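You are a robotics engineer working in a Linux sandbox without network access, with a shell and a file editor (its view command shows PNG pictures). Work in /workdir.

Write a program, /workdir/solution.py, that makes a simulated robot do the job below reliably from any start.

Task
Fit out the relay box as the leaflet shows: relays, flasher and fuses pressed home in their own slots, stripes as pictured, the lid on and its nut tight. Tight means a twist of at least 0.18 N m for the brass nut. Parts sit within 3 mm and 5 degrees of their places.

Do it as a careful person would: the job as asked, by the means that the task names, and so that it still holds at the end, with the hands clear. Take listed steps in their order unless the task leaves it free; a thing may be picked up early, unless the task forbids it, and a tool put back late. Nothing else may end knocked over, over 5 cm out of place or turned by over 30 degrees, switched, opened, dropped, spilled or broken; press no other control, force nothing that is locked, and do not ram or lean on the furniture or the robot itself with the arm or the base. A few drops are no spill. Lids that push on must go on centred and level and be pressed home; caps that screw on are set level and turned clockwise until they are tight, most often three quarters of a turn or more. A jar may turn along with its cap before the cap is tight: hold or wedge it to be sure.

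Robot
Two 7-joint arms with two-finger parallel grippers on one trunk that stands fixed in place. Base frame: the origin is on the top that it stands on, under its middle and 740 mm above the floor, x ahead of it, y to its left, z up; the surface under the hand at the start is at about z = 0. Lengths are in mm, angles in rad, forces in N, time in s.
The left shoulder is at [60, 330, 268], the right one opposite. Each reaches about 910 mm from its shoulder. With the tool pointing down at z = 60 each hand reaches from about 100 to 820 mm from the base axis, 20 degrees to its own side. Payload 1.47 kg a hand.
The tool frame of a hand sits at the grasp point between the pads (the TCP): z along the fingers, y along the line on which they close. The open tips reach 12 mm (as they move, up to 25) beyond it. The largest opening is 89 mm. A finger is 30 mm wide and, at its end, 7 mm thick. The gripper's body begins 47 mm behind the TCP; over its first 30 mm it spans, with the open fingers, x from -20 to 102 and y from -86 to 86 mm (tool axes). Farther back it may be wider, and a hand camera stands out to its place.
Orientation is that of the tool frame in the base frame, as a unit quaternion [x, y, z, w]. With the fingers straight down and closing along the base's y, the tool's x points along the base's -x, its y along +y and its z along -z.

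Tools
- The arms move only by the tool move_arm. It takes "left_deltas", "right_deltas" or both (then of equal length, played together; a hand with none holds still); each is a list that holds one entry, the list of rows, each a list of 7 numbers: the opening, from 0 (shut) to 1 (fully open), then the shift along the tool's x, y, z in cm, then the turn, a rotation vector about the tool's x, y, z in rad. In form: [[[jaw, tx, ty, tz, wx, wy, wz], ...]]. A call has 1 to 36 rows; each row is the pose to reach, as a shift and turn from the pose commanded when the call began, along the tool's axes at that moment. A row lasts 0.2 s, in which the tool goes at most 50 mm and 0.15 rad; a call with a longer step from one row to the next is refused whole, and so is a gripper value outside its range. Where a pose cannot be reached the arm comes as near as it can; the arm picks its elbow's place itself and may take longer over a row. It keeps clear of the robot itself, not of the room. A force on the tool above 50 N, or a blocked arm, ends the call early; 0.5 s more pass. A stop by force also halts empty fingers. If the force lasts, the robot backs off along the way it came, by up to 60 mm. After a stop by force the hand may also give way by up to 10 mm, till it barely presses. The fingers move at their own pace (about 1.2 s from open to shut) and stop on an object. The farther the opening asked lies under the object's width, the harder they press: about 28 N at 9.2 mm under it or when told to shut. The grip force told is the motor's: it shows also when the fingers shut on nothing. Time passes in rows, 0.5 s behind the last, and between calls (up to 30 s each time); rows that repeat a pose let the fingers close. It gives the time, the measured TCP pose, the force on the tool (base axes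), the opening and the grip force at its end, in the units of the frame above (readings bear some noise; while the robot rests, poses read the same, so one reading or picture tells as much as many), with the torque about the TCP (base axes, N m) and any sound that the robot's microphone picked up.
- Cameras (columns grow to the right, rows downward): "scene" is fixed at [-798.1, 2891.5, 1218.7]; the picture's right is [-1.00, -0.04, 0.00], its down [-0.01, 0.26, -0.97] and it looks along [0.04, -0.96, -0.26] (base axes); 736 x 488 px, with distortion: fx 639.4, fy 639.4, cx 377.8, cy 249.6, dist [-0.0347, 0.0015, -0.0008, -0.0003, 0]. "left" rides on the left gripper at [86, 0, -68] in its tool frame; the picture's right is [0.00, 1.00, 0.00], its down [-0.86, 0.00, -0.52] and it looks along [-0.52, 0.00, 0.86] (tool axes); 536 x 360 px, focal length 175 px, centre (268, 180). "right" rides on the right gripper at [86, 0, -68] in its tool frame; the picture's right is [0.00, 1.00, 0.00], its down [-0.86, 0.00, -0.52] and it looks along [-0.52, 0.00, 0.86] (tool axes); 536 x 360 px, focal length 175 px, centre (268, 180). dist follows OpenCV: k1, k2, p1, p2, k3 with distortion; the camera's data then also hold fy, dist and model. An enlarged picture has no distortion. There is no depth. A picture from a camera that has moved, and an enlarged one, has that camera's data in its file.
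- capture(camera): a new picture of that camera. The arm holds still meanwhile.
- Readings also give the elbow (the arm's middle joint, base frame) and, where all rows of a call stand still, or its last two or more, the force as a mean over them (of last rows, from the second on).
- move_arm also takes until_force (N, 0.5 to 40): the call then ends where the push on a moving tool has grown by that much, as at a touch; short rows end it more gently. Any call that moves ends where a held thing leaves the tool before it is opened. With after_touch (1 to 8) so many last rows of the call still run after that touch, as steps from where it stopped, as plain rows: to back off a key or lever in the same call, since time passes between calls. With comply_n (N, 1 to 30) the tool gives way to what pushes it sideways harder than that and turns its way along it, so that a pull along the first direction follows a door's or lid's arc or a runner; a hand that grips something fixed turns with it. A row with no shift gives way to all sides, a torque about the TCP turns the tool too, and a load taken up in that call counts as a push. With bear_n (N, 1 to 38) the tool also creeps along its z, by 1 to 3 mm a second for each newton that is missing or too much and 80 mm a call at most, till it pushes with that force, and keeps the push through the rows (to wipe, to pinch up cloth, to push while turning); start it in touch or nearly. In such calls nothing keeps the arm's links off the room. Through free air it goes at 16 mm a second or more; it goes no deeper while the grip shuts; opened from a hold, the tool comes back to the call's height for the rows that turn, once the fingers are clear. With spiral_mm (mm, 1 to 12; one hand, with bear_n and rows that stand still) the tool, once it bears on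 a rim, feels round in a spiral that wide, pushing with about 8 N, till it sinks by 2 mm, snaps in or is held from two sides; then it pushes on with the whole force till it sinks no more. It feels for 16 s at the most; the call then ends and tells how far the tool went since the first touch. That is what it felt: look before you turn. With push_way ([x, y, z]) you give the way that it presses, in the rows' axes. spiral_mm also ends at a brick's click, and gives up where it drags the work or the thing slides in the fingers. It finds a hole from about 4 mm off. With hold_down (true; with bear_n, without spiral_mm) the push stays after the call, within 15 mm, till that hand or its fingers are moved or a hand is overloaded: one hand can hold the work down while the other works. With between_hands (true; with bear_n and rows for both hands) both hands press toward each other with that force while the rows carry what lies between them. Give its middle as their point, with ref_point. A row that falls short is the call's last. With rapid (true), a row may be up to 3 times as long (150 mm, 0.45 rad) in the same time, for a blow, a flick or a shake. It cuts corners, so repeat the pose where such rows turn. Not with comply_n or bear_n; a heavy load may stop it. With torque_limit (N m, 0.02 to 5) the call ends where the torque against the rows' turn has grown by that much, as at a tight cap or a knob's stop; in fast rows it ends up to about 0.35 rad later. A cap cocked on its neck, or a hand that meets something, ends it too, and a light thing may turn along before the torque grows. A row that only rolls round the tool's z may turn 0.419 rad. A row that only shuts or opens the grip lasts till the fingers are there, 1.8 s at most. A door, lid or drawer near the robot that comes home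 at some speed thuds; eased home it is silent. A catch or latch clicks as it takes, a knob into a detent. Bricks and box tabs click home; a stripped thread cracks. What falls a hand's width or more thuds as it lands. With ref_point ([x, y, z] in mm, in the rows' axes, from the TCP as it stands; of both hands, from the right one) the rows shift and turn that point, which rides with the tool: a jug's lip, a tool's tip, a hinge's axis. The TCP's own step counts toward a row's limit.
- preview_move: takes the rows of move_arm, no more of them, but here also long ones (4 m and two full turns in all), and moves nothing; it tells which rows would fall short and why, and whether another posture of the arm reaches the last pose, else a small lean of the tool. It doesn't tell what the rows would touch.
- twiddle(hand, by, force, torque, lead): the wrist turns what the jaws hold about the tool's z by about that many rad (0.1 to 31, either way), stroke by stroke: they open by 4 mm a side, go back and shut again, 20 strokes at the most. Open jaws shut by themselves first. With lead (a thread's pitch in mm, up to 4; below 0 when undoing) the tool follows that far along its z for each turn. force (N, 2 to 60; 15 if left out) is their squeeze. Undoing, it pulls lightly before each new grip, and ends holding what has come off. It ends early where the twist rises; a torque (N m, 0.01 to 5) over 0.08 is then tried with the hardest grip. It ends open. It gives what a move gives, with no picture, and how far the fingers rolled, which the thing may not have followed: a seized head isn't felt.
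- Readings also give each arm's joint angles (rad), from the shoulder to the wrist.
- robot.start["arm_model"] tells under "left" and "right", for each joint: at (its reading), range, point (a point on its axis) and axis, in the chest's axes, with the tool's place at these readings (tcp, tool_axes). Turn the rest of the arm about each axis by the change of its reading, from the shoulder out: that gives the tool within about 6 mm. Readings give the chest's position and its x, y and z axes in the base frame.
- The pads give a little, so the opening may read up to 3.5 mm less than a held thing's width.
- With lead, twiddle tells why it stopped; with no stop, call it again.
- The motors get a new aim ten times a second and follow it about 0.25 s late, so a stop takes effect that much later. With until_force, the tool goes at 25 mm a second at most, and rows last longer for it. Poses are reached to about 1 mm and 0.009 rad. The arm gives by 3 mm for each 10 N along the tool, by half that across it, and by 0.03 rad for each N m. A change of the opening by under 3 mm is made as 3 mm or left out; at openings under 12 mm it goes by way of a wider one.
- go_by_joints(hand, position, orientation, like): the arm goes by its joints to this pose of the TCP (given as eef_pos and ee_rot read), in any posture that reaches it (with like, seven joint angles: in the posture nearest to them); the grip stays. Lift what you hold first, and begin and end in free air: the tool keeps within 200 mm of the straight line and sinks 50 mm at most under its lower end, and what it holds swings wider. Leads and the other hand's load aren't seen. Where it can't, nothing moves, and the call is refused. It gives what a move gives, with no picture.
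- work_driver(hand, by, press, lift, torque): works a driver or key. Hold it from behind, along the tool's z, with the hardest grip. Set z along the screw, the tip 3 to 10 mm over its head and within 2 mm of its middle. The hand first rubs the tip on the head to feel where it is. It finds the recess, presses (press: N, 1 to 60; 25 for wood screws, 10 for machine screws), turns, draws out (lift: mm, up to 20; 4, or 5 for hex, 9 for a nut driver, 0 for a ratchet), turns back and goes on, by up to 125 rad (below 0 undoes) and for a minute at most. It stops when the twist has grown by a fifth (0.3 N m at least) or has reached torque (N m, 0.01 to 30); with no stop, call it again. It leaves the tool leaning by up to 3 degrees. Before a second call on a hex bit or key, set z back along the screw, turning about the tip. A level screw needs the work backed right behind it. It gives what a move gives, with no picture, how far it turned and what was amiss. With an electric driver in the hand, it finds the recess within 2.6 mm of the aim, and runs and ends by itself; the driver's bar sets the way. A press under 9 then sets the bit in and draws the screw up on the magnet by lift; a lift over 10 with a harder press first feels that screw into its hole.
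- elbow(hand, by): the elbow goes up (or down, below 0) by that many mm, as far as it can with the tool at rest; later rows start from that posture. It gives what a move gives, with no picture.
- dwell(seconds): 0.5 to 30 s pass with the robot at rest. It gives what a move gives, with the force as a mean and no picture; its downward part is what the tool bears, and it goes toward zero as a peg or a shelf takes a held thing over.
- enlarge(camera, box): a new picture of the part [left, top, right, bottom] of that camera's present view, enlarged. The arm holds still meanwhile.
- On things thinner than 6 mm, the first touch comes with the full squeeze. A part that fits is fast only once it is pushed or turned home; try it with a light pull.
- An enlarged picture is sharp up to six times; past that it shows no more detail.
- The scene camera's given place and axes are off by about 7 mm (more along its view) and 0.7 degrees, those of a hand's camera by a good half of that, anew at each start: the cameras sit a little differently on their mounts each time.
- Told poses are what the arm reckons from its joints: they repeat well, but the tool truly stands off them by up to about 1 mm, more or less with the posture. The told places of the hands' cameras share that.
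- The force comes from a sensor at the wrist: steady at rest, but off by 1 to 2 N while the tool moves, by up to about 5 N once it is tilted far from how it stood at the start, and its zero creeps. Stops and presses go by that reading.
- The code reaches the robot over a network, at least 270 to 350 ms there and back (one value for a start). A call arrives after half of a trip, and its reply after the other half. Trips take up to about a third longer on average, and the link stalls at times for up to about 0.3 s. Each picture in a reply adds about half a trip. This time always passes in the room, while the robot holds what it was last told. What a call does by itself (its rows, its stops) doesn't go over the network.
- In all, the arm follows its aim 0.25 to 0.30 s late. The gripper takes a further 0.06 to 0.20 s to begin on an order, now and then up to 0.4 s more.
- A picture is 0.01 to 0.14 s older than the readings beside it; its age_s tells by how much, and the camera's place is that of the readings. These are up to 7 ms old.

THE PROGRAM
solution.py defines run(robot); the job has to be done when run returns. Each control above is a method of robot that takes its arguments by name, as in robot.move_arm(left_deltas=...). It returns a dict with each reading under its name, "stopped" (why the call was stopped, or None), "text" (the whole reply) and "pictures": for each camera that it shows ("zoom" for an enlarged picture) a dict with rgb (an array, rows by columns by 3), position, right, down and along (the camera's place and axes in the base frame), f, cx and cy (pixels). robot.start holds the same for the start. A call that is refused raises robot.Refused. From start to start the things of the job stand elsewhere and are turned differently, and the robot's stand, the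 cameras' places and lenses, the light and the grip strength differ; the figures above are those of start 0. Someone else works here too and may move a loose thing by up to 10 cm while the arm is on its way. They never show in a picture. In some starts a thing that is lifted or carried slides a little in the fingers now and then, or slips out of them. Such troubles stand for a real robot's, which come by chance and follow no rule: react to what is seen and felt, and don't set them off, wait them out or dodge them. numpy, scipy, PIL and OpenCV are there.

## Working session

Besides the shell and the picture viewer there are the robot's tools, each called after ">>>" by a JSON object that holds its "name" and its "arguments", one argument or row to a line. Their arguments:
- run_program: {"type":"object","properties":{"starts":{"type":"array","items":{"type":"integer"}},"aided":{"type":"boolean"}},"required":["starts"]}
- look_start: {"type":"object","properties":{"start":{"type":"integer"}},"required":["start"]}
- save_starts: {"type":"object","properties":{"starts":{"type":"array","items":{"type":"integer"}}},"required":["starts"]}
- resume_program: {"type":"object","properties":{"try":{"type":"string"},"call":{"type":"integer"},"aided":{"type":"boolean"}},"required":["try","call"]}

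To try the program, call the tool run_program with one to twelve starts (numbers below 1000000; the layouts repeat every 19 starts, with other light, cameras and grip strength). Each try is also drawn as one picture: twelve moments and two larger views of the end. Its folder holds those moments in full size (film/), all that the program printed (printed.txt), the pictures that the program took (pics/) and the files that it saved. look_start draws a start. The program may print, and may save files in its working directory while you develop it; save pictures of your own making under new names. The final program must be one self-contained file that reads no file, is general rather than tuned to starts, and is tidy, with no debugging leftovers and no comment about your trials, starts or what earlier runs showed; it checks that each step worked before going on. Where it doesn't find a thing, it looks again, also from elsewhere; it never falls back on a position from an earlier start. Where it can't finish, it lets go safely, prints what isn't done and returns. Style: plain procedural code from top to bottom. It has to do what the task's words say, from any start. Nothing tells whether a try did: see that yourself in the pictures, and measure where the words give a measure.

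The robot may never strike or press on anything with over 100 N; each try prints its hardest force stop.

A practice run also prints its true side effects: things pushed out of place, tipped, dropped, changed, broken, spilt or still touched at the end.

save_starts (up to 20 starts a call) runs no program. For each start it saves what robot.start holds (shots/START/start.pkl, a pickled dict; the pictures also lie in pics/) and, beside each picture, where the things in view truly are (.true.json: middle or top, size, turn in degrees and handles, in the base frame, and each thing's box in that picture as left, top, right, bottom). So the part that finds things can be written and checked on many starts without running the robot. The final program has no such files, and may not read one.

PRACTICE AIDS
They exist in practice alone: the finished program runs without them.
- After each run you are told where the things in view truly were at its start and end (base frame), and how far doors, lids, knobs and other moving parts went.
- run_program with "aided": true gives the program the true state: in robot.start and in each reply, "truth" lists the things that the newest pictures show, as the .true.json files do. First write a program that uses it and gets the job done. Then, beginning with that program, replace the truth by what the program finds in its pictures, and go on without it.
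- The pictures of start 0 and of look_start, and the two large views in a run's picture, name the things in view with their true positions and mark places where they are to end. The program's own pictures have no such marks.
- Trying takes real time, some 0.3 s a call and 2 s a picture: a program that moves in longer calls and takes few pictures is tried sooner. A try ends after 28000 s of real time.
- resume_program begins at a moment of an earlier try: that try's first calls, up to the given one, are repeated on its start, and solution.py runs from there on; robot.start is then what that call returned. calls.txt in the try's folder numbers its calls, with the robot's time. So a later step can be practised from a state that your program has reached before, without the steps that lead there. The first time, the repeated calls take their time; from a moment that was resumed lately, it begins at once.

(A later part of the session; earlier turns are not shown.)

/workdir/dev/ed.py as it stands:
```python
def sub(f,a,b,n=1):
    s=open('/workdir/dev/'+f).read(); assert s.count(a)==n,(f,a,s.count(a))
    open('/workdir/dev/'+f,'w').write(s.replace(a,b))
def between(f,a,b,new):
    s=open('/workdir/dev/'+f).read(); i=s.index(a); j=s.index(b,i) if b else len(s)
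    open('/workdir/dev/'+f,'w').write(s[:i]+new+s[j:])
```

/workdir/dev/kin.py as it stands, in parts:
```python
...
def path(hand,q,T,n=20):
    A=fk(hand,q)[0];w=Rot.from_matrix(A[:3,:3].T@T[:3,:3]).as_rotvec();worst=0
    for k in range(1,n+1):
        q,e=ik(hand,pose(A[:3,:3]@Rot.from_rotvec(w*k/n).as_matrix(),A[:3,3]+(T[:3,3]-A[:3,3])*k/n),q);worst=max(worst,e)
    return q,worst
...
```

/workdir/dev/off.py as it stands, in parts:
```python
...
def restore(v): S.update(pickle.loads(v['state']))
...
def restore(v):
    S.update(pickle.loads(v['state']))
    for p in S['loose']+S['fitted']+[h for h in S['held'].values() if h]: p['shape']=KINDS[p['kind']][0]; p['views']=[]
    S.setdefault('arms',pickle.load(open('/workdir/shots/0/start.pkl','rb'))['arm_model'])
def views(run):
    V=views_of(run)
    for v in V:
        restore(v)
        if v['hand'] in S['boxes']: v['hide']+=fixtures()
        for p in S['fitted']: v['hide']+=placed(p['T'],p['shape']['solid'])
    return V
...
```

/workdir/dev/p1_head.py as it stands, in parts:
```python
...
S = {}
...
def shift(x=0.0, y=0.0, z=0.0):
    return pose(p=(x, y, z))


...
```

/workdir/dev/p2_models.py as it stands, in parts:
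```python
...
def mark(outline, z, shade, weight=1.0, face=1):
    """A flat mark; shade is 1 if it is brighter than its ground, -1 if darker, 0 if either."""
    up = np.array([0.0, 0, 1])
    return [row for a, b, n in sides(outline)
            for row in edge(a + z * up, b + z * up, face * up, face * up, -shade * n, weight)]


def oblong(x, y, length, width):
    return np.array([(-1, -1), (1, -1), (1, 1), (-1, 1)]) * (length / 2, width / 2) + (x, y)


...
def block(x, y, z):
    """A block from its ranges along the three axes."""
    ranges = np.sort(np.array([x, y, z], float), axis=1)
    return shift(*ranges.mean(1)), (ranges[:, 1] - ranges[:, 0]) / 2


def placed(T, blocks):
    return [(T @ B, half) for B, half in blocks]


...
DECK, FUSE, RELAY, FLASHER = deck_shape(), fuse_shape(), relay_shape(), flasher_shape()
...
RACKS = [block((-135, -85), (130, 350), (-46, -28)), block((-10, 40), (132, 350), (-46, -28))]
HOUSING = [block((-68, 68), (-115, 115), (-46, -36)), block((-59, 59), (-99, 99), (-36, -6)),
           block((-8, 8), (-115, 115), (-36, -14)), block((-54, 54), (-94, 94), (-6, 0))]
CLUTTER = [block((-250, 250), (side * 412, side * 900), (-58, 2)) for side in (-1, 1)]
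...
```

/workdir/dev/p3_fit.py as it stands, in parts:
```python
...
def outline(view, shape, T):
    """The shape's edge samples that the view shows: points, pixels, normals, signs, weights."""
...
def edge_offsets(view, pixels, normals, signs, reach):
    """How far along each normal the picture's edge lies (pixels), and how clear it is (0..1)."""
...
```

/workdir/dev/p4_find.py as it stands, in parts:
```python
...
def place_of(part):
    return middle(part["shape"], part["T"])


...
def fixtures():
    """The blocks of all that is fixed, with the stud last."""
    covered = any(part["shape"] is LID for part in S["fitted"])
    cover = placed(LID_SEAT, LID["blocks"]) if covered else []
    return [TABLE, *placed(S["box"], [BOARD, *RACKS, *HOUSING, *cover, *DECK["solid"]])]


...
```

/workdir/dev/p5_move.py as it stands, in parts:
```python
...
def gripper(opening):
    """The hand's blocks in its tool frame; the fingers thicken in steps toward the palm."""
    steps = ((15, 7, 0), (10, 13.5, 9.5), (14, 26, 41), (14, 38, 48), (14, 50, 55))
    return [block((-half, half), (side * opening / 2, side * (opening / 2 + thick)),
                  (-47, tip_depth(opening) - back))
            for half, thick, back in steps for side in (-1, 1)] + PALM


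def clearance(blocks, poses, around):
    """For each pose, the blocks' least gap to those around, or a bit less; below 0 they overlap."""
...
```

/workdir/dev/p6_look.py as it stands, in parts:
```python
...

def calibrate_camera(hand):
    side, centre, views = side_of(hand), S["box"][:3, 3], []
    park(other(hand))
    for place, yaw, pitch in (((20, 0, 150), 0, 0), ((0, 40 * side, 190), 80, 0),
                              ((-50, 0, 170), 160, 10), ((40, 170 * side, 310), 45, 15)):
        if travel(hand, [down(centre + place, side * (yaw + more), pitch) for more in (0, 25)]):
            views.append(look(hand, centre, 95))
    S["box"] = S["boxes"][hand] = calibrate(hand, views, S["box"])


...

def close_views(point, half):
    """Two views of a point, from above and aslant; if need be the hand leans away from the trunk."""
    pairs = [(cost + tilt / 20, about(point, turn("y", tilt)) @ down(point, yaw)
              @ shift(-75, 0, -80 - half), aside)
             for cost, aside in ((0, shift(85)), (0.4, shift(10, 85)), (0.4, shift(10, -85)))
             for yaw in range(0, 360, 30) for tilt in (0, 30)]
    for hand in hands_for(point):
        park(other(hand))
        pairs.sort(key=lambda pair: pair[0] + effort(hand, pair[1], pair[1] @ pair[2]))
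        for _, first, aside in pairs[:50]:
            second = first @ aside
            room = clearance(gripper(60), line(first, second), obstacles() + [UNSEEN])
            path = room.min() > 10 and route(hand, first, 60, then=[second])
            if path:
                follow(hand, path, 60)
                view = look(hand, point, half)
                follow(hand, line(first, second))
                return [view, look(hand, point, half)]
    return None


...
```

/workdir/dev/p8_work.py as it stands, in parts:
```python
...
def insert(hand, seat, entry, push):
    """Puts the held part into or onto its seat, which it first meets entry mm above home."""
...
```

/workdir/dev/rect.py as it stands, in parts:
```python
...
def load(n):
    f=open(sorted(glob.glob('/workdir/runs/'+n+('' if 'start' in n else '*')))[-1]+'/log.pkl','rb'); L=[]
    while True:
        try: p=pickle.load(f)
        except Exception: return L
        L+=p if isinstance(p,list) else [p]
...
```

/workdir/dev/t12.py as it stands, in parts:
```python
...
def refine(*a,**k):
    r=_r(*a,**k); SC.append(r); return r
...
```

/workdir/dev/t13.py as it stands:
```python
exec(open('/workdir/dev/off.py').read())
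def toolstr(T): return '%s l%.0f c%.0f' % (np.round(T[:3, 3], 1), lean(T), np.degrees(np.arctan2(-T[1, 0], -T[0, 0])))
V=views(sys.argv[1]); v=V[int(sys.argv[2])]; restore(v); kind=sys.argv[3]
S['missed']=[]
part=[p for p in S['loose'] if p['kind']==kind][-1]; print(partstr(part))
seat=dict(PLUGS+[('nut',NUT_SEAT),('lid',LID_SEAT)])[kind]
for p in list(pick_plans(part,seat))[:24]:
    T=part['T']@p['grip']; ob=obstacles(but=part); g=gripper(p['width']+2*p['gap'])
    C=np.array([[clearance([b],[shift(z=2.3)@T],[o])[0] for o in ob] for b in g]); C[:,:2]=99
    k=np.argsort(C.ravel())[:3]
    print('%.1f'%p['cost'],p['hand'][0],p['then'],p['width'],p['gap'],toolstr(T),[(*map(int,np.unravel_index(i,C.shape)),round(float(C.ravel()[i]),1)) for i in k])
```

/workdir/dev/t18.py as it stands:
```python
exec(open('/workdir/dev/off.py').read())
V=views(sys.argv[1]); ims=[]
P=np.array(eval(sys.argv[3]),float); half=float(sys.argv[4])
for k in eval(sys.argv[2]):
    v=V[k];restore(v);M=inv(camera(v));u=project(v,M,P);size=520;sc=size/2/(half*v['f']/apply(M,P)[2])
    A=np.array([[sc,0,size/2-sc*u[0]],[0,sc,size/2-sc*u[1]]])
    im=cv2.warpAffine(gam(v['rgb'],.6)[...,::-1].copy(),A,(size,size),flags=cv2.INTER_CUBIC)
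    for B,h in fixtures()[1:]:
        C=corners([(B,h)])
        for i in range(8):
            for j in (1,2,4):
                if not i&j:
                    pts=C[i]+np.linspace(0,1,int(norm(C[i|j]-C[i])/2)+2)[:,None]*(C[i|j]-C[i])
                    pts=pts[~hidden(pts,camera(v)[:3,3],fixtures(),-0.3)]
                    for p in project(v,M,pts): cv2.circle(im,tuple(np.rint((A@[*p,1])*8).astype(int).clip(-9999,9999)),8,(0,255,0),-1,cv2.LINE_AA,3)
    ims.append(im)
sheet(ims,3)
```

View /workdir/v/a.png

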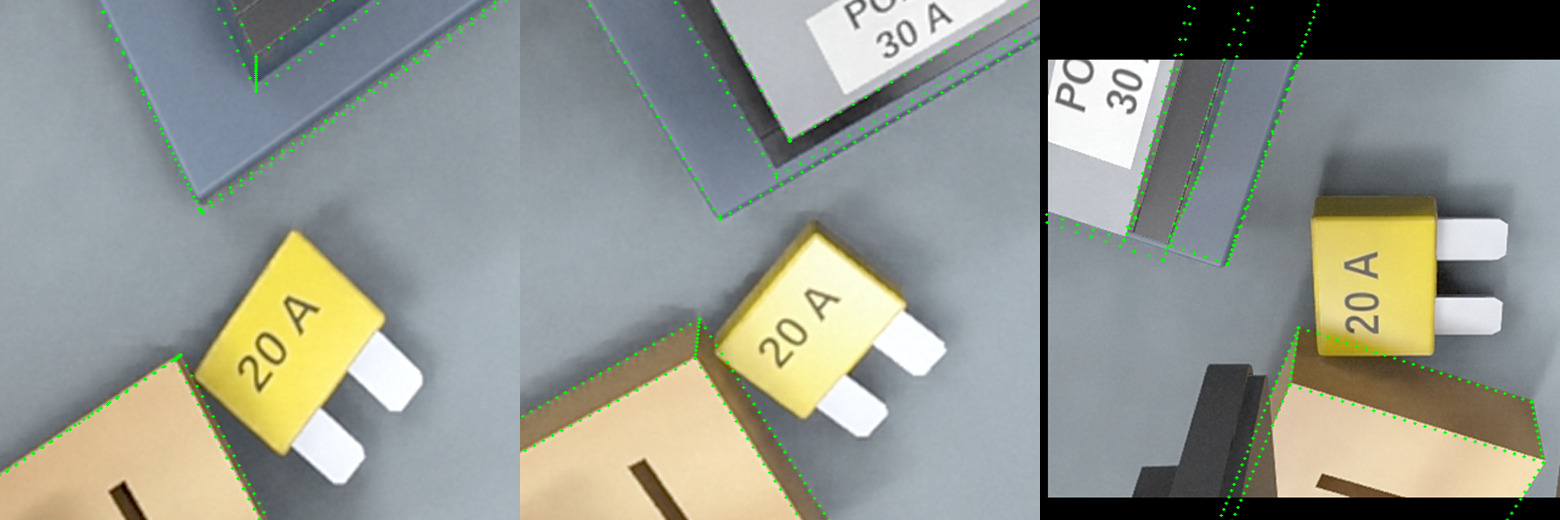

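```bash
cd /workdir && grep -h -B3 'picked .* w34' runs/01[5-9]_*/notes.txt runs/020_*/notes.txt | grep -E 'picked|mv3' | sed -e 's/  */ /g' -e 's/ q .*//' | cut -c1-120 | tail -16; python3 - <<'E'
import glob,re,numpy as np
for f in sorted(glob.glob('runs/020_*/notes.txt')+glob.glob('runs/017_*/notes.txt')):
    h=None;D={'l':[],'r':[]}
    for l in open(f):
        m=re.search(r'\*picked .* (\w) (fit|pass|lay) ',l)
        if m: h=m[1] if m[2]!='lay' else None
        m=re.search(r'grip err.* mid \[(.*?)\]',l)
        if m and h: D[h].append(round(float(m[1].split()[1]),1)); h=None
    print(f[5:16],D)
E
```

```text
[738 #413] mv3 l [430.9 262.2 56.7] l0 c-180 F [-0.2, -0.4, -0.4] w 34.0 g 27.6
[739 #414] *picked orange fuse l lay cost 3.4 w34 gap4.5 [431. 262.6 37.8] l0 c-180
[613 #334] mv3 r [245.4 287.5 57.7] l0 c-179 F [0.4, 0.1, 0.3] w 33.9 g 28.1
[614 #335] *picked orange fuse r lay cost 5.4 w34 gap4.5 [245.5 288. 38.2] l0 c-179
[775 #421] mv3 l [264.2 185.4 58.5] l0 c176 F [-0.6, -0.1, -0.2] w 33.9 g 27.8
[776 #422] *picked yellow fuse l lay cost 3.5 w34 gap4.5 [264.4 185. 37.8] l0 c176
[600 #341] mv3 l [257.7 283.3 57.9] l0 c-167 F [-0.2, -0.5, -0.3] w 34.0 g 28.2
[601 #342] *picked orange fuse l lay cost 13.2 w34 gap4.5 [257.9 283.9 37.5] l0 c-167
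[743 #427] mv3 l [242.8 329.3 60.7] l15 c168 F [-0.6, -0.6, 0.1] w 34.0 g 27.7
[744 #428] *picked yellow fuse l lay cost 4.0 w34 gap4.5 [243.2 329.2 39.9] l15 c168
[741 #437] mv3 l [312.5 322.1 58. ] l0 c-92 F [-0.2, -0.1, -0.5] w 34.0 g 27.8
[742 #438] *picked yellow fuse l lay cost 3.5 w34 gap4.5 [312.1 322.2 37.7] l0 c-92
[785 #457] mv3 l [359.7 273.6 57.9] l0 c-180 F [0.2, 0.4, 0.3] w 34.0 g 28.1
[786 #458] *picked yellow fuse l lay cost 3.5 w34 gap4.5 [359.4 274.9 37.7] l0 c-180
[590 #353] mv3 l [409.5 256.6 57.8] l0 c-178 F [-0.1, -0.4, -0.4] w 34.0 g 28.1
[591 #354] *picked orange fuse l lay cost 3.4 w34 gap4.5 [408.9 256.4 37.8] l0 c-178
017_start19 {'l': [0.3, 0.5, 1.5, 1.1, -0.2, 0.2, 0.5, 0.8, -0.8], 'r': [-0.9, -1.1, 0.2]}
017_start22 {'l': [0.8, 0.4, 0.2, 0.1, 0.6, 0.5, -0.0, 0.4], 'r': []}
017_start24 {'l': [0.4, 0.0, 0.5, 0.2, -1.4, -0.2, 0.6, 0.3, 0.6, 0.1], 'r': []}
017_start25 {'l': [-0.3, -0.2, 1.3, -0.7, 0.7, 0.6, 1.1], 'r': [-1.0, -0.2, -0.4, 0.3]}
017_start28 {'l': [0.0, -0.0, 0.6, -0.1, 0.8, -0.6, 0.1], 'r': [-1.2, -0.7, 0.4, -0.9]}
017_start29 {'l': [-0.7, 0.1, 0.3, 0.4, -1.1, -0.1, -0.2, 0.0, -0.5], 'r': [-1.2, 0.7, 0.7]}
020_start22 {'l': [0.4, -0.1, 0.5, 0.3, 0.8, 0.3, 1.0, -0.8], 'r': []}
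020_start23 {'l': [-0.0, 0.5, 0.1, 0.1, -0.1, 0.2, 1.2, 0.3, 0.5], 'r': [0.9, -0.1, -0.1]}
020_start25 {'l': [-0.9, -0.5, 1.7, -0.4, -0.5, -0.8, 1.1], 'r': [0.4, 0.8, 0.1, 0.4, -0.5]}
020_start28 {'l': [-0.0, -0.3, -0.3, 0.3, 0.3, -0.1, 0.2], 'r': [0.5, -0.5, -1.3, 0.4, -0.1, -1.4, -0.1, -1.3, 0.5, -0.3, -1.5, -1.2]}
020_start30 {'l': [0.4, 0.3, 0.7, 0.3, -0.2, 0.8, -0.5, 0.8], 'r': [-0.8]}
020_start32 {'l': [0.1, -0.6, 1.5, -0.6, 0.2, -0.6, 1.4, 0.5, 0.9, 1.5], 'r': [1.8, -0.3]}
```

```bash
cd /workdir && for r in 017 020; do grep -B3 'fingers missed the yellow' runs/${r}_start22/notes.txt | grep until_force | sed -e 's/  */ /g' -e 's/ q .*//' | cut -c1-120; done; cat > dev/t19.py <<'E'
exec(open('/workdir/dev/off.py').read())
import re
for run in ('017_start22','020_start22'):
    V=views(run); L=open('/workdir/runs/%s/notes.txt'%run).read().split('\n')
    for i,l in enumerate(L):
        if 'fingers missed the yellow' in l:
            j=max(k for k in range(i) if 'pick_up' in L[k] and 'pic ' in L[k]); v=V[int(L[j].split('pic ')[1].split()[0])]; restore(v)
            s=[x for x in L[j:i] if 'until_force' in x][0]
            p=np.array(re.search(r' l \[(.*?)\]',s)[1].split(),float); w=float(re.search(r' w (\S+)',s)[1])
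            T=v['tcp']['left'].copy(); T[:3,3]=p
            part=min(S['loose'],key=lambda q:norm(place_of(q)-p))
            part['T']=refine([v],FUSE,part['T'],(2,2,.2,.2,.2,2))[0]
            ob=fixtures()[2:]+placed(part['T'],FUSE['blocks']); names='rackF rackR flange wall lug deck stud body blades'.split()
            g=gripper(w)[:4]
            C=np.array([[clearance([b],[shift(z=-1.5)@T],[o])[0] for o in ob] for b in g])
            print(run,p,w,[('pad- pad+ back- back+'.split()[a],names[b],round(float(C[a,b]),1)) for a,b in zip(*np.nonzero(C<3.2))])
E
python3 dev/t19.py
```

```text
[900 #554] mv12 l [248.2 158.1 41.5] l0 c111 F [-0.1, 0.8, 0.7] w 39.2 g 0.2
[925 #568] mv12 l [249.2 158.5 41.8] l0 c111 F [-0.7, 0.8, 1.1] w 39.2 g 0.3
[957 #583] mv12 l [249.2 158.4 42.2] l0 c111 F [-0.2, -0.3, 0.6] w 38.7 g 0.2
[981 #597] mv11 l [248.4 158.5 41.5] l0 c111 F [-1.0, 0.5, 1.3] w 39.6 g 0.1
[1017 #589] mv19 l [249.5 154.9 42.4] l0 c111 F [-0.6, 0.2, 1.5] w 37.6 g 0.0
[1042 #603] mv19 l [249.6 156.1 42.5] l0 c111 F [-0.8, 0.3, 1.3] w 36.7 g 0.0
[1072 #620] mv20 l [248.7 155.8 42.5] l0 c111 F [-0.3, -0.7, 1.0] w 37.2 g 0.2
[1104 #636] mv19 l [249.5 155.4 45.9] l15 c112 F [-0.6, 0.5, 0.6] w 36.7 g 0.0
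[1140 #653] mv19 l [249.6 155.5 42.6] l0 c111 F [-0.3, -0.6, 0.8] w 37.2 g 0.1
[1171 #669] mv19 l [250.3 155.1 46.2] l15 c111 F [-1.2, 0.2, 1.5] w 37.2 g 0.1
017_start22 [248.2 158.1  41.5] 39.2 [('pad-', 'rackF', 0.4), ('pad-', 'flange', 1.1), ('pad-', 'body', 2.1), ('pad+', 'blades', 2.6)]
017_start22 [249.2 158.5  41.8] 39.2 [('pad-', 'rackF', 0.6), ('pad-', 'flange', -0.0), ('pad+', 'blades', 1.4)]
017_start22 [249.2 158.4  42.2] 38.7 [('pad-', 'rackF', 0.5), ('pad-', 'flange', 0.2), ('pad-', 'body', 3.2), ('pad+', 'blades', 1.0)]
017_start22 [248.4 158.5  41.5] 39.6 [('pad-', 'rackF', 0.3), ('pad-', 'flange', 0.4), ('pad-', 'body', 2.8), ('pad+', 'blades', 2.1)]
020_start22 [249.5 154.9  42.4] 37.6 [('pad-', 'flange', 0.6), ('pad-', 'body', 1.5), ('pad+', 'blades', 1.5)]
020_start22 [249.6 156.1  42.5] 36.7 [('pad-', 'rackF', 2.7), ('pad-', 'flange', 0.9), ('pad-', 'body', 1.8), ('pad+', 'blades', 0.4)]
020_start22 [248.7 155.8  42.5] 37.2 [('pad-', 'rackF', 2.8), ('pad-', 'flange', 1.6), ('pad-', 'body', 1.1), ('pad+', 'blades', 1.8)]
020_start22 [249.5 155.4  45.9] 36.7 [('pad-', 'flange', 1.8), ('pad-', 'body', 1.3), ('pad+', 'blades', 1.1)]
020_start22 [249.6 155.5  42.6] 37.2 [('pad-', 'flange', 0.7), ('pad-', 'body', 1.8), ('pad+', 'blades', 1.0)]
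020_start22 [250.3 155.1  46.2] 37.2 [('pad-', 'flange', 1.4), ('pad-', 'body', 1.9), ('pad+', 'blades', 1.0)]
```

```bash
cd /workdir && cat > dev/t20.py <<'E'
exec(open('/workdir/dev/off.py').read())
V=views('020_start22')
restore(V[120])
ks=[k for k,v in enumerate(V) if v['name'] in('close_views','calibrate_camera','survey','pick_up')]
# flange top outline, fitted in all views: half sizes and height
def score(hx,hy,z,vs):
    sh={'edges':np.array(mark(oblong(0,0,2*hx,2*hy),z-58,0)),'solid':[]}; s=0
    for v in vs:
        pts,pix,n,sg,w=outline(v,sh,S['boxes'][v['hand']])
        if len(pts):
            o,c=edge_offsets(v,pix,n,sg,2); s+=(c*np.exp(-(o/1.0)**2)).sum()
    return s
vs=[dict(V[k],hide=placed(S['box'],[HOUSING[1],HOUSING[3],*RACKS])) for k in ks[:40]+ks[-12:]]
for z in range(12,26,1):
    r=max((score(hx,hy,z,vs),hx,hy) for hx in (66,67,68,69,70) for hy in (113,114,115,116)); print(z,np.round(r,0))
E
python3 dev/t20.py
```

```text
12 [234.  70. 114.]
13 [259.  70. 115.]
14 [261.  70. 115.]
15 [258.  70. 115.]
16 [258.  70. 115.]
17 [258.  68. 115.]
18 [282.  68. 116.]
19 [303.  68. 116.]
20 [329.  68. 116.]
21 [334.  68. 116.]
22 [330.  68. 116.]
23 [336.  68. 116.]
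24 [372.  67. 115.]
25 [415.  67. 115.]
```

```bash
cd /workdir && sed -i 's/range(12,26,1)/range(22,36,1)/; s/(66,67,68,69,70)/(64,65,66,67,68)/; s/(113,114,115,116)/(112,113,114,115,116)/' dev/t20.py && python3 dev/t20.py && python3 - <<'E'
import sys;sys.path.insert(0,'dev')
from rect import load
L=load('020_start22')
print([(k,p['name'][:5],p['hand'][0]) for k,p in enumerate(L) if k<24])
E
python3 dev/t18.py 020_start22 "(7,11,13,14,19,20)" "(290,140,30)" 60
```

```text
22 [330.  68. 116.]
23 [336.  68. 116.]
24 [372.  67. 115.]
25 [415.  67. 115.]
26 [359.  67. 114.]
27 [398.  67. 114.]
28 [349.  67. 114.]
29 [338.  67. 113.]
30 [275.  67. 113.]
31 [286.  66. 112.]
32 [280.  66. 112.]
33 [235.  66. 116.]
34 [206.  66. 116.]
35 [190.  65. 116.]
[(0, 'find_', 'l'), (1, 'begin', 'l'), (2, 'begin', 'r'), (3, 'calib', 'r'), (4, 'calib', 'r'), (5, 'calib', 'r'), (6, 'calib', 'r'), (7, 'calib', 'l'), (8, 'calib', 'l'), (9, 'calib', 'l'), (10, 'calib', 'l'), (11, 'surve', 'l'), (12, 'surve', 'l'), (13, 'surve', 'l'), (14, 'surve', 'l'), (15, 'surve', 'r'), (16, 'surve', 'r'), (17, 'surve', 'r'), (18, 'surve', 'r'), (19, 'close', 'l'), (20, 'close', 'l'), (21, 'pick_', 'l'), (22, 'measu', 'l'), (23, 'measu', 'l')]
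```

View /workdir/v/a.png

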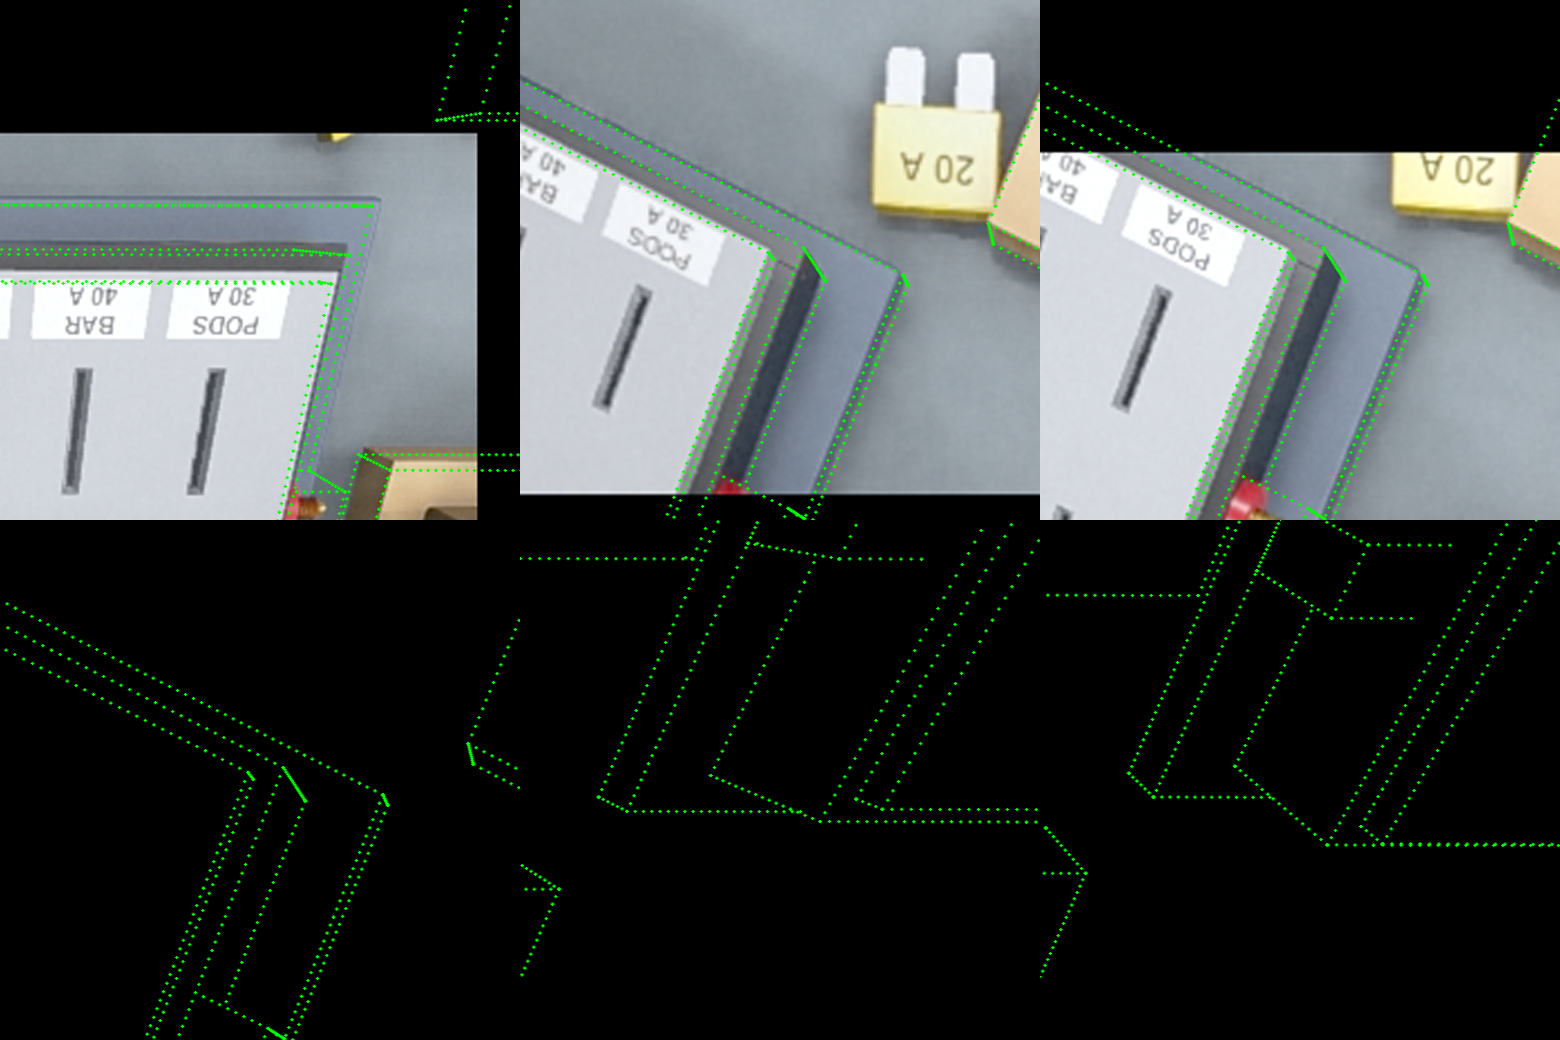

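```bash
cd /workdir && python3 - <<'E'
exec(open('dev/ed.py').read())
sub('p2_models.py','block((-68, 68), (-115, 115), (-46, -36)), block((-59, 59), (-99, 99), (-36, -6))','block((-67, 67), (-115, 115), (-46, -32)), block((-59, 59), (-99, 99), (-32, -6))')
sub('p2_models.py','block((-8, 8), (-115, 115), (-36, -14))','block((-8, 8), (-115, 115), (-32, -14))')
E
python3 dev/t13.py 020_start22 120 'yellow fuse' | head -12; python3 dev/t13.py 020_start28 70 'orange fuse' | head -6; python3 dev/t18.py 020_start28 "(68,69,70)" "(272,290,25)" 50
```

```text
yellow fuse [254. 162.  16.] z[ 0.93  0.36 -0.  ] m0.95
8.1 l lay 34.3 4.5 [248.  159.9  37.9] l0 c111 [(0, 2, 0.0), (2, 4, 0.3), (0, 4, 0.4)]
8.6 l lay 34.3 4.5 [248.  159.9  37.9] l0 c-69 [(1, 2, 0.0), (3, 4, 0.3), (1, 4, 0.4)]
9.4 r lay 34.3 4.5 [248.  159.9  37.9] l0 c-69 [(1, 2, 0.0), (3, 4, 0.3), (1, 4, 0.4)]
9.4 l lay 34.3 1.5 [248.8 157.9  39.2] l15 c111 [(0, 4, 0.3), (2, 4, 1.7), (0, 2, 3.3)]
9.5 r lay 34.3 4.5 [248.  159.9  37.9] l0 c111 [(0, 2, 0.0), (2, 4, 0.3), (0, 4, 0.4)]
9.5 r lay 34.3 1.5 [247.9 160.2  41. ] l30 c-69 [(1, 4, 1.9), (1, 2, 3.2), (3, 4, 4.1)]
9.6 r lay 34.3 1.5 [248.8 157.9  39.2] l15 c-69 [(1, 4, 0.3), (3, 4, 1.7), (1, 2, 3.3)]
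9.7 r lay 34.3 1.5 [247.9 160.2  41. ] l30 c111 [(0, 4, 1.9), (0, 2, 3.2), (2, 4, 4.1)]
9.8 r lay 34.3 1.5 [248.8 157.9  39.2] l15 c111 [(0, 4, 0.3), (2, 4, 1.7), (0, 2, 3.3)]
9.9 l lay 34.3 1.5 [248.8 157.9  39.2] l15 c-69 [(1, 4, 0.3), (3, 4, 1.7), (1, 2, 3.3)]
13.7 l lay 34.3 1.5 [247.9 160.2  41. ] l30 c111 [(0, 4, 1.9), (0, 2, 3.2), (2, 4, 4.1)]
orange fuse [267. 279.  16.] z[ 0.23 -0.97 -0.  ] m0.90
12.7 l lay 34.3 4.5 [267.7 285.8  37.8] l0 c-167 [(0, 17, -0.8), (1, 3, 0.1), (3, 3, 3.4)]
12.9 l lay 34.3 4.5 [259.8 283.9  40.2] l15 c-167 [(0, 17, -0.7), (2, 16, 4.9), (0, 16, 5.2)]
13.3 l lay 34.3 4.5 [267.7 285.8  37.8] l0 c13 [(1, 17, -0.8), (0, 3, 0.1), (2, 3, 3.4)]
13.4 l lay 34.3 4.5 [259.8 283.9  40.2] l15 c13 [(1, 17, -0.7), (3, 16, 4.9), (1, 16, 5.2)]
13.7 l lay 34.3 1.5 [266.  285.4  41. ] l30 c-167 [(0, 17, -0.8), (2, 16, 4.3), (1, 3, 6.6)]
```

View /workdir/v/a.png

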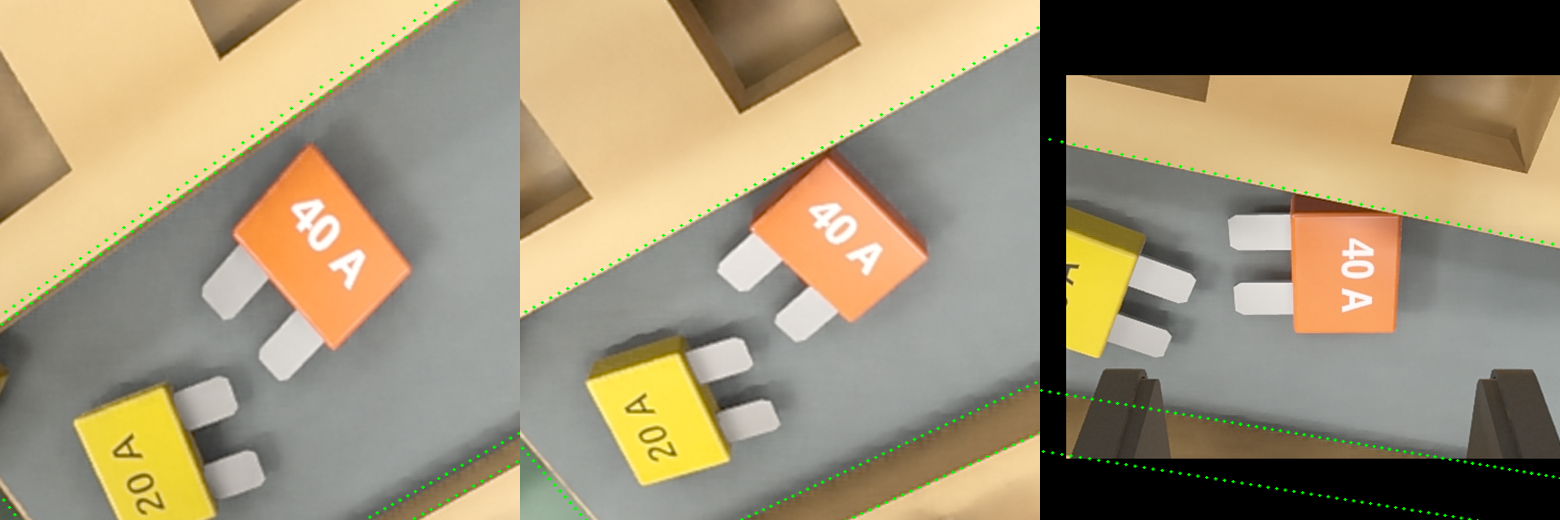

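```bash
cd /workdir && awk '/STEP red fuse/{f=1} f' runs/020_start30/notes.txt | grep -v -e locate -e 'pic ' | head -48 | sed -e 's/  */ /g' -e 's/{.until_force.: 6}//' | cut -c1-260 | grep -v ' mv1[0-9] [lr] \[3[12].*5[12]' | head -34; grep -n 'pic .* pick_up' runs/020_start30/notes.txt | tail -1
```

```text
[1143 #678] *STEP red fuse [-22. -72.5 0. ]
[1148 #680] mv21 l [305.6 331. 293.7] l0 c145 F [-0.2, 0.3, -0.2] w 14.9 g 0.0 q 1.1 -1.1 -0.6 2.5 -0.6 1.7 0.1 
[1150 #681] mv8 l [320. 521. 340.4] l0 c-150 F [0.1, 0.3, 0.1] w 14.9 g 0.1 q 0.7 -1.0 -0.8 2.2 -0.6 1.7 0.6 
[1153 #682] go_by_joints l [319.9 519.9 339.4] l0 c-150 F [-0.1, 0.4, -0.3] w 14.9 g 0.1 q -0.4 -0.5 -0.2 2.2 -0.1 1.5 -0.0 {'hand': 'left', 'position': [320.0, 520.0, 340.0], 'like': [-0.35, -0.55, -0.15, 2.2, -0.1, 1.5, 0.0], 'orientation': [0.96592582628906
[1157 #684] mv15 l [199. 392.7 168.5] l0 c90 F [-0.3, 0.0, 0.3] w 60.1 g 0.0 q 0.1 -1.4 -0.4 3.0 -0.4 1.5 -1.6 
[1159 #686] mv2 l [282.9 383.1 169.1] l0 c90 F [-0.3, 0.5, 0.2] w 60.1 g 0.2 q 0.3 -0.9 -0.5 2.9 -0.4 1.2 -1.4 
[1159 #687] *examine red fuse [198. 317. 16.] -> red fuse [198. 318. 16.] z[-0.29 -0.96 -0. ] m0.86 5.6s
[1174 #691] mv21 r [202.6 333.7 140.8] l0 c-107 F [0.1, -0.8, -0.5] w 38.0 g 0.1 q 1.0 1.0 0.7 1.0 -0.6 1.3 0.3 
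[1176 #692] mv2 r [203. 333.5 91.5] l0 c-107 F [0.0, -0.9, -0.3] w 38.0 g 0.2 q 1.0 1.0 0.7 1.1 -0.6 1.2 0.4 
[1180 #694] mv19 r [203.3 333.4 50.4] l0 c-107 F [0.0, -0.9, -0.5] w 38.0 g 0.0 q 1.0 1.1 0.7 1.1 -0.7 1.2 0.4  right hand out of reach, approached as far as the arm can: row 14 (row 14: the arm would meet the robot's body; short by 5.0 mm and 0.0 rad)
[1181 #695] mv1 r [203.3 333.5 50.6] l0 c-107 F [-0.1, -1.0, -0.6] w 38.0 g 0.1 q 1.0 1.1 0.7 1.1 -0.7 1.2 0.4 
[1181 #695] *TROUBLE in pick_up the fingers missed the red fuse
[1182 #696] mv2 r [202.6 333.3 101.3] l0 c-107 F [-0.2, -0.9, -0.7] w 38.0 g 0.1 q 1.0 1.0 0.7 1.1 -0.6 1.3 0.4 
[1188 #698] mv21 r [ 313.1 -479.1 327.6] l0 c155 F [0.0, -0.8, -0.8] w 15.2 g 0.1 q -0.3 -0.6 -0.2 2.3 -0.1 1.5 0.0 
[1189 #699] mv1 r [ 320.4 -519.6 340.8] l0 c150 F [0.3, -1.0, -0.8] w 15.2 g 0.0 q -0.3 -0.5 -0.2 2.2 -0.1 1.5 0.0 
[1193 #701] mv15 l [198.1 392.9 167.7] l0 c90 F [0.2, 0.6, 0.0] w 59.7 g 0.2 q 0.1 -1.5 -0.4 3.0 -0.5 1.6 -1.5 
[1194 #703] mv2 l [283.1 382.4 169.1] l0 c90 F [-0.6, 0.4, 0.1] w 59.7 g 0.1 q 0.3 -1.0 -0.5 2.9 -0.5 1.2 -1.4 
[1194 #704] *examine red fuse [198. 318. 16.] -> red fuse [198. 318. 16.] z[-0.29 -0.96 -0. ] m0.86 6.1s
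[1206 #707] preview r 29 [199.5 323.8 145. ] l0 c-107 right hand would fall short: row 25 (row 25: the arm would meet the robot's body; short by 15.0 mm and 0.0 rad; another posture of the arm reaches the last pose)
[1206 #708] preview r 30 [199.5 323.8 145. ] l0 c-107 right hand would fall short: row 26 (row 26: the arm would meet the robot's body; short by 15.0 mm and 0.0 rad; another posture of the arm reaches the last pose)
[1206 #709] preview r 31 [199.5 323.8 145. ] l0 c-107 right hand would fall short: row 27 (row 27: the arm would meet the robot's body; short by 15.0 mm and 0.0 rad; another posture of the arm reaches the last pose)
[1206 #710] preview r 19 [199.5 323.8 145. ] l0 c-107 right hand would fall short: row 17 (row 17: the arm would meet the robot's body; short by 15.0 mm and 0.0 rad; another posture of the arm reaches the last pose)
[1206 #711] preview r 20 [199.5 323.8 145. ] l0 c-107 right hand would fall short: row 18 (row 18: the arm would meet the robot's body; short by 15.0 mm and 0.0 rad; another posture of the arm reaches the last pose)
[1206 #712] preview r 22 [199.5 323.8 145. ] l0 c73 right hand would fall short: row 20 (row 20: the arm would meet the robot's body; short by 15.0 mm and 0.0 rad; another posture of the arm reaches the last pose)
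[1206 #713] preview r 23 [199.5 323.8 145. ] l0 c73 right hand would fall short: row 21 (row 21: the arm would meet the robot's body; short by 15.0 mm and 0.0 rad; another posture of the arm reaches the last pose)
[1206 #714] preview r 23 [199.5 323.8 145. ] l0 c73 right hand would fall short: row 21 (row 21: the arm would meet the robot's body; short by 15.0 mm and 0.0 rad; another posture of the arm reaches the last pose)
[1206 #715] preview r 22 [199.5 323.8 145. ] l0 c73 right hand would fall short: row 20 (row 20: the arm would meet the robot's body; short by 15.0 mm and 0.0 rad; another posture of the arm reaches the last pose)
[1206 #716] preview r 23 [199.5 323.8 145. ] l0 c73 right hand would fall short: row 21 (row 21: the arm would meet the robot's body; short by 15.0 mm and 0.0 rad; another posture of the arm reaches the last pose)
[1206 #717] preview r 29 [199.5 323.8 145. ] l0 c73 right hand would fall short: row 24, 25, 26 (row 24: the arm would meet the other arm; short by 9.0 mm and 0.0 rad; another posture of the arm reaches the last pose)
[1206 #718] preview r 30 [199.5 323.8 145. ] l0 c73 right hand would fall short: row 25, 26, 27 (row 25: the arm would meet the other arm; short by 25.0 mm and 0.0 rad; another posture of the arm reaches the last pose)
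[1206 #719] preview r 31 [199.5 323.8 145. ] l0 c73 right hand would fall short: row 26, 27, 28 (row 26: the arm would meet the other arm; short by 14.0 mm and 0.0 rad; another posture of the arm reaches the last pose)
[1206 #720] preview r 19 [199.5 323.8 145. ] l0 c73 right hand would fall short: row 17 (row 17: the arm would meet the other arm; short by 46.0 mm and 0.0 rad; another posture of the arm reaches the last pose)
[1206 #721] preview r 20 [199.5 323.8 145. ] l0 c73 right hand would fall short: row 18 (row 18: the arm would meet the other arm; short by 49.0 mm and 0.0 rad; another posture of the arm reaches the last pose)
[1206 #722] preview l 26 [199.5 323.8 145. ] l0 c73 left hand would fall short: row 20, 21, 22, 23, 24 (row 20: joint 2, 4 at its end (1 is at the shoulder); short by 8.0 mm and 0.0 rad; another posture of the arm reaches the last pose)
881:[1176 #693] pic 137 r pick_up
```

```bash
cd /workdir && awk '/STEP nut/{f=1} f' runs/020_start28/notes.txt | grep -E '\*|grip |until_force|mv1 .* g 2' | sed -e 's/  */ /g' -e 's/ q [-0-9. ]*/ /' -e 's/the force on the tool changed.*//' -e 's/{.until_force.: 6}//' | cut -c1-150 | head -70
```

```text
[1590 #907] *STEP nut [ 0. 0. 53.]
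[1603 #915] *examine nut [103. 26. 9.] -> nut [113. 21. 12.] z[-1. -0.04 0. ] m0.67 3.4s
[1619 #919] mv19 l [113.3 23.7 37.7] l0 c92 F [-0.1, -0.3, 0.4] w 23.5 g 0.0  stopped in row 19 (left hand): 
[1622 #921] mv1 l [113.2 23.8 38.8] l0 c92 F [0.1, -0.5, -0.3] w 14.7 g 27.9 
[1624 #923] mv1 l [113.2 24.3 59.4] l0 c92 F [0.1, -0.6, -0.5] w 0.0 g 22.3 stopped in row 1 (left hand): the held thing left the tool; the commanded 
[1624 #923] *TROUBLE in pick_up the nut slipped out of the fingers
[1638 #932] *examine nut [113. 22. 12.] -> nut [113. 22. 12.] z[-1. -0.04 -0. ] m0.71 3.2s
[1654 #936] mv19 l [113.2 22. 38.4] l2 c92 F [-0.1, -0.8, 0.3] w 24.4 g 0.0  stopped in row 19 (left hand): 
[1656 #938] mv1 l [113. 22. 39.3] l1 c92 F [0.1, -0.4, -0.2] w 15.1 g 27.9 
[1658 #939] *TROUBLE in pick_up the nut slipped out of the fingers
[1674 #948] *examine nut [114. 22. 12.] -> nut [112. 20. 12.] z[-1. -0.01 -0. ] m0.69 3.1s
[1691 #952] mv19 l [113.2 19.4 38.2] l1 c91 F [0.0, -0.5, -0.1] w 23.9 g 0.0  stopped in row 19 (left hand): 
[1694 #954] mv1 l [113. 19.4 39.1] l1 c91 F [0.2, -0.7, 0.0] w 15.1 g 27.8 
[1697 #956] mv1 l [113.2 19.6 89.1] l1 c91 F [0.3, -0.7, -0.8] w 15.1 g 28.5 
[1697 #956] *picked nut l pass cost 4.9 w15 gap4.5 [112.6 19.9 36. ] l1 c91
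[1702 #961] grip err [-0.9 -1.5 -1.3] mid [-0.37 0.19 -0.02] rot [-0.04 -0.01 0.07] score [0.78 0.78 0.82 0.79]
[1714 #966] mv13 r [214.1 -19.7 170.6] l44 c-89 F [0.1, -0.3, -0.1] w 42.0 g 0.1 
[1720 #967] mv1 r [213.9 -19.9 170.5] l44 c-90 F [-1.4, -1.0, 0.6] w 29.6 g 27.8 
[1723 #969] *TROUBLE in hand_over the right hand missed the nut
[1736 #973] mv21 l [ 360.3 -276.8 51.5] l0 c120 F [0.1, -0.8, 0.5] w 15.1 g 27.8 {'until_force': 4} stopped in row 20 (left hand): 
[1738 #974] mv1 l [ 360.3 -276. 51.6] l0 c120 F [-0.1, -0.9, -0.4] w 15.1 g 27.6 
[1761 #987] *examine nut [ 359. -276. 25.] -> nut [ 357. -274. 25.] z[-0.86 -0.52 0. ] m0.68 2.1s
[1778 #991] mv19 r [ 355.3 -270.5 41.3] l11 c120 F [0.0, 0.1, 0.5] w 23.9 g 0.1 
[1779 #992] mv1 r [ 355.4 -270.6 41.5] l11 c120 F [0.1, -0.2, 0.5] w 14.7 g 27.9 
[1782 #994] mv1 r [ 352.3 -265.1 90.7] l11 c120 F [0.1, -0.2, -0.3] w 14.7 g 27.9 
[1782 #994] *picked nut r pass cost 1.3 w15 gap4.5 [ 355.6 -271. 41.5] l12 c120
[1784 #996] *TROUBLE in travel the nut slipped out of the fingers
[1794 #1004] *examine nut [ 341. -241. 25.] -> nut [ 343. -251. 25.] z[-0.76 -0.65 0. ] m0.70 1.9s
[1812 #1008] mv19 r [ 345.7 -253.6 41.8] l15 c131 F [0.0, 0.0, 0.3] w 23.9 g 0.1 
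[1814 #1009] mv1 r [ 345.8 -253.6 41.9] l15 c131 F [0.1, 0.0, 0.4] w 14.7 g 28.1 
[1817 #1011] mv1 r [ 351.1 -259.8 91.1] l15 c131 F [0.3, -0.1, -0.3] w 14.7 g 27.8 
[1817 #1011] *picked nut r pass cost 1.4 w15 gap4.5 [ 346. -254.1 42.6] l15 c131
[1826 #1017] grip err [-0.9 -0.3 -1.5] mid [ 0.3 -0.07 1.56] rot [ 0.11 0.02 -0.08] score [0.76 0.79 0.78 0.82]
[1839 #1022] mv13 l [213.8 17.7 169.5] l45 c91 F [-0.2, -0.5, -0.5] w 41.6 g 0.1 
[1845 #1023] mv1 l [214.9 18.3 169.7] l45 c91 F [3.0, -0.7, -1.0] w 29.6 g 27.5 
[1848 #1025] *TROUBLE in hand_over the left hand missed the nut
[1857 #1029] mv21 r [ 158.1 -112.9 43.2] l0 c0 F [0.1, -0.1, 0.9] w 14.7 g 28.0 {'until_force': 4} stopped in row 19 (right hand): 
[1858 #1030] mv1 r [ 158.2 -113.2 44.1] l0 c0 F [0.3, 0.0, -0.2] w 14.7 g 27.6 
[1880 #1042] *examine nut [ 158. -113. 25.] -> nut [ 151. -113. 24.] z[ 0. 1. -0.] m0.76 2.7s
[1897 #1046] mv19 r [ 150.9 -112.2 39.7] l1 c180 F [0.2, -0.1, 0.4] w 23.5 g 0.1 
[1899 #1047] mv1 r [ 150.8 -112.2 39.7] l1 c180 F [0.5, 0.1, 0.2] w 14.7 g 28.2 
[1901 #1049] mv1 r [ 150.7 -113.2 89.8] l1 c180 F [0.4, -0.1, -0.3] w 14.7 g 28.1 
[1901 #1049] *picked nut r pass cost 1.4 w15 gap4.5 [ 150.6 -112.6 39.9] l1 c-180
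[1904 #1054] grip err [ 1.3 0.9 -1.4] mid [-0.63 -1.29 -0.28] rot [-0.11 0.02 -0.1 ] score [0.69 0.7 0.69 0.66]
[1917 #1059] mv13 l [215.3 17.9 170. ] l46 c90 F [0.1, -0.2, -0.6] w 41.6 g 0.0 
[1923 #1060] mv1 l [215.4 18.2 169.6] l46 c90 F [2.1, -0.8, -0.5] w 29.6 g 27.8 
[1926 #1062] *TROUBLE in hand_over the left hand missed the nut
[1936 #1066] mv21 r [ 253.7 -208.1 39.7] l0 c120 F [0.2, -0.1, 0.7] w 14.7 g 27.9 {'until_force': 4} stopped in row 18 (right hand): 
[1938 #1067] mv1 r [ 253.7 -208.5 40.4] l0 c120 F [0.3, -0.2, -0.2] w 14.7 g 27.8 
[1955 #1078] *examine nut [ 254. -207. 25.] -> nut [ 249. -202. 25.] z[ 0.87 0.5 -0. ] m0.78 3.5s
[1975 #1082] mv19 r [ 251. -204. 40.9] l12 c-60 F [0.4, -0.3, 0.3] w 23.9 g 0.0 
[1977 #1083] mv1 r [ 250.9 -204.1 40.9] l12 c-60 F [0.4, -0.3, 0.3] w 14.7 g 27.7 
[1980 #1085] mv1 r [ 253.8 -209.2 90.8] l12 c-60 F [0.5, -0.1, -0.2] w 14.7 g 28.0 
[1980 #1085] *picked nut r pass cost 1.4 w15 gap4.5 [ 250.4 -204.7 41.3] l12 c-60
[1984 #1090] grip err [-1.9 0.2 -0.4] mid [0.8 0.47 0.81] rot [-0.1 0.02 -0.18] score [0.77 0.76 0.78 0.76]
[1997 #1095] mv13 l [213.1 17.1 169.4] l45 c91 F [-0.1, -0.6, 0.0] w 41.6 g 0.1 
[2002 #1096] mv1 l [213.7 17.6 169.7] l45 c91 F [2.9, 0.7, -0.6] w 29.6 g 27.9 
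[2005 #1098] *TROUBLE in hand_over the left hand missed the nut
[2016 #1102] mv21 r [ 282.8 -268. 41.1] l0 c-60 F [0.5, -0.2, 0.7] w 14.7 g 27.9 {'until_force': 4} stopped in row 19 (right hand): 
[2017 #1103] mv1 r [ 283. -268.1 42. ] l0 c-60 F [0.5, -0.2, -0.2] w 14.7 g 27.6 
[2037 #1115] *examine nut [ 283. -268. 25.] -> nut [ 283. -271. 24.] z[ 0.87 0.49 -0. ] m0.76 2.1s
[2055 #1119] mv19 r [ 283.1 -271.2 39.9] l2 c120 F [0.6, -0.2, 0.5] w 23.9 g 0.0 
[2057 #1120] mv1 r [ 283.1 -271.3 40. ] l2 c120 F [0.5, -0.2, 0.4] w 14.7 g 28.2 
[2060 #1122] mv1 r [ 284.2 -272.6 89.6] l2 c120 F [0.3, 0.1, -0.3] w 14.7 g 27.5 
[2060 #1122] *picked nut r pass cost 1.3 w15 gap4.5 [ 283.5 -271.8 40. ] l2 c120
[2065 #1127] grip err [ 1. 1.2 -1.5] mid [-1.13 -0.34 0.18] rot [ 0. -0.03 -0.02] score [0.78 0.74 0.76 0.74]
[2078 #1132] mv13 l [214.5 19. 168.8] l45 c89 F [0.1, -0.2, -0.1] w 41.6 g 0.1 
[2083 #1133] mv1 l [214.9 19.1 168.8] l45 c89 F [3.0, 0.7, -0.3] w 29.6 g 28.5 
[2086 #1135] *TROUBLE in hand_over the left hand missed the nut
[2097 #1139] mv21 r [ 312.6 -328. 40.3] l0 c120 F [0.5, -0.2, 0.9] w 14.7 g 27.7 {'until_force': 4} stopped in row 18 (right hand): 
```

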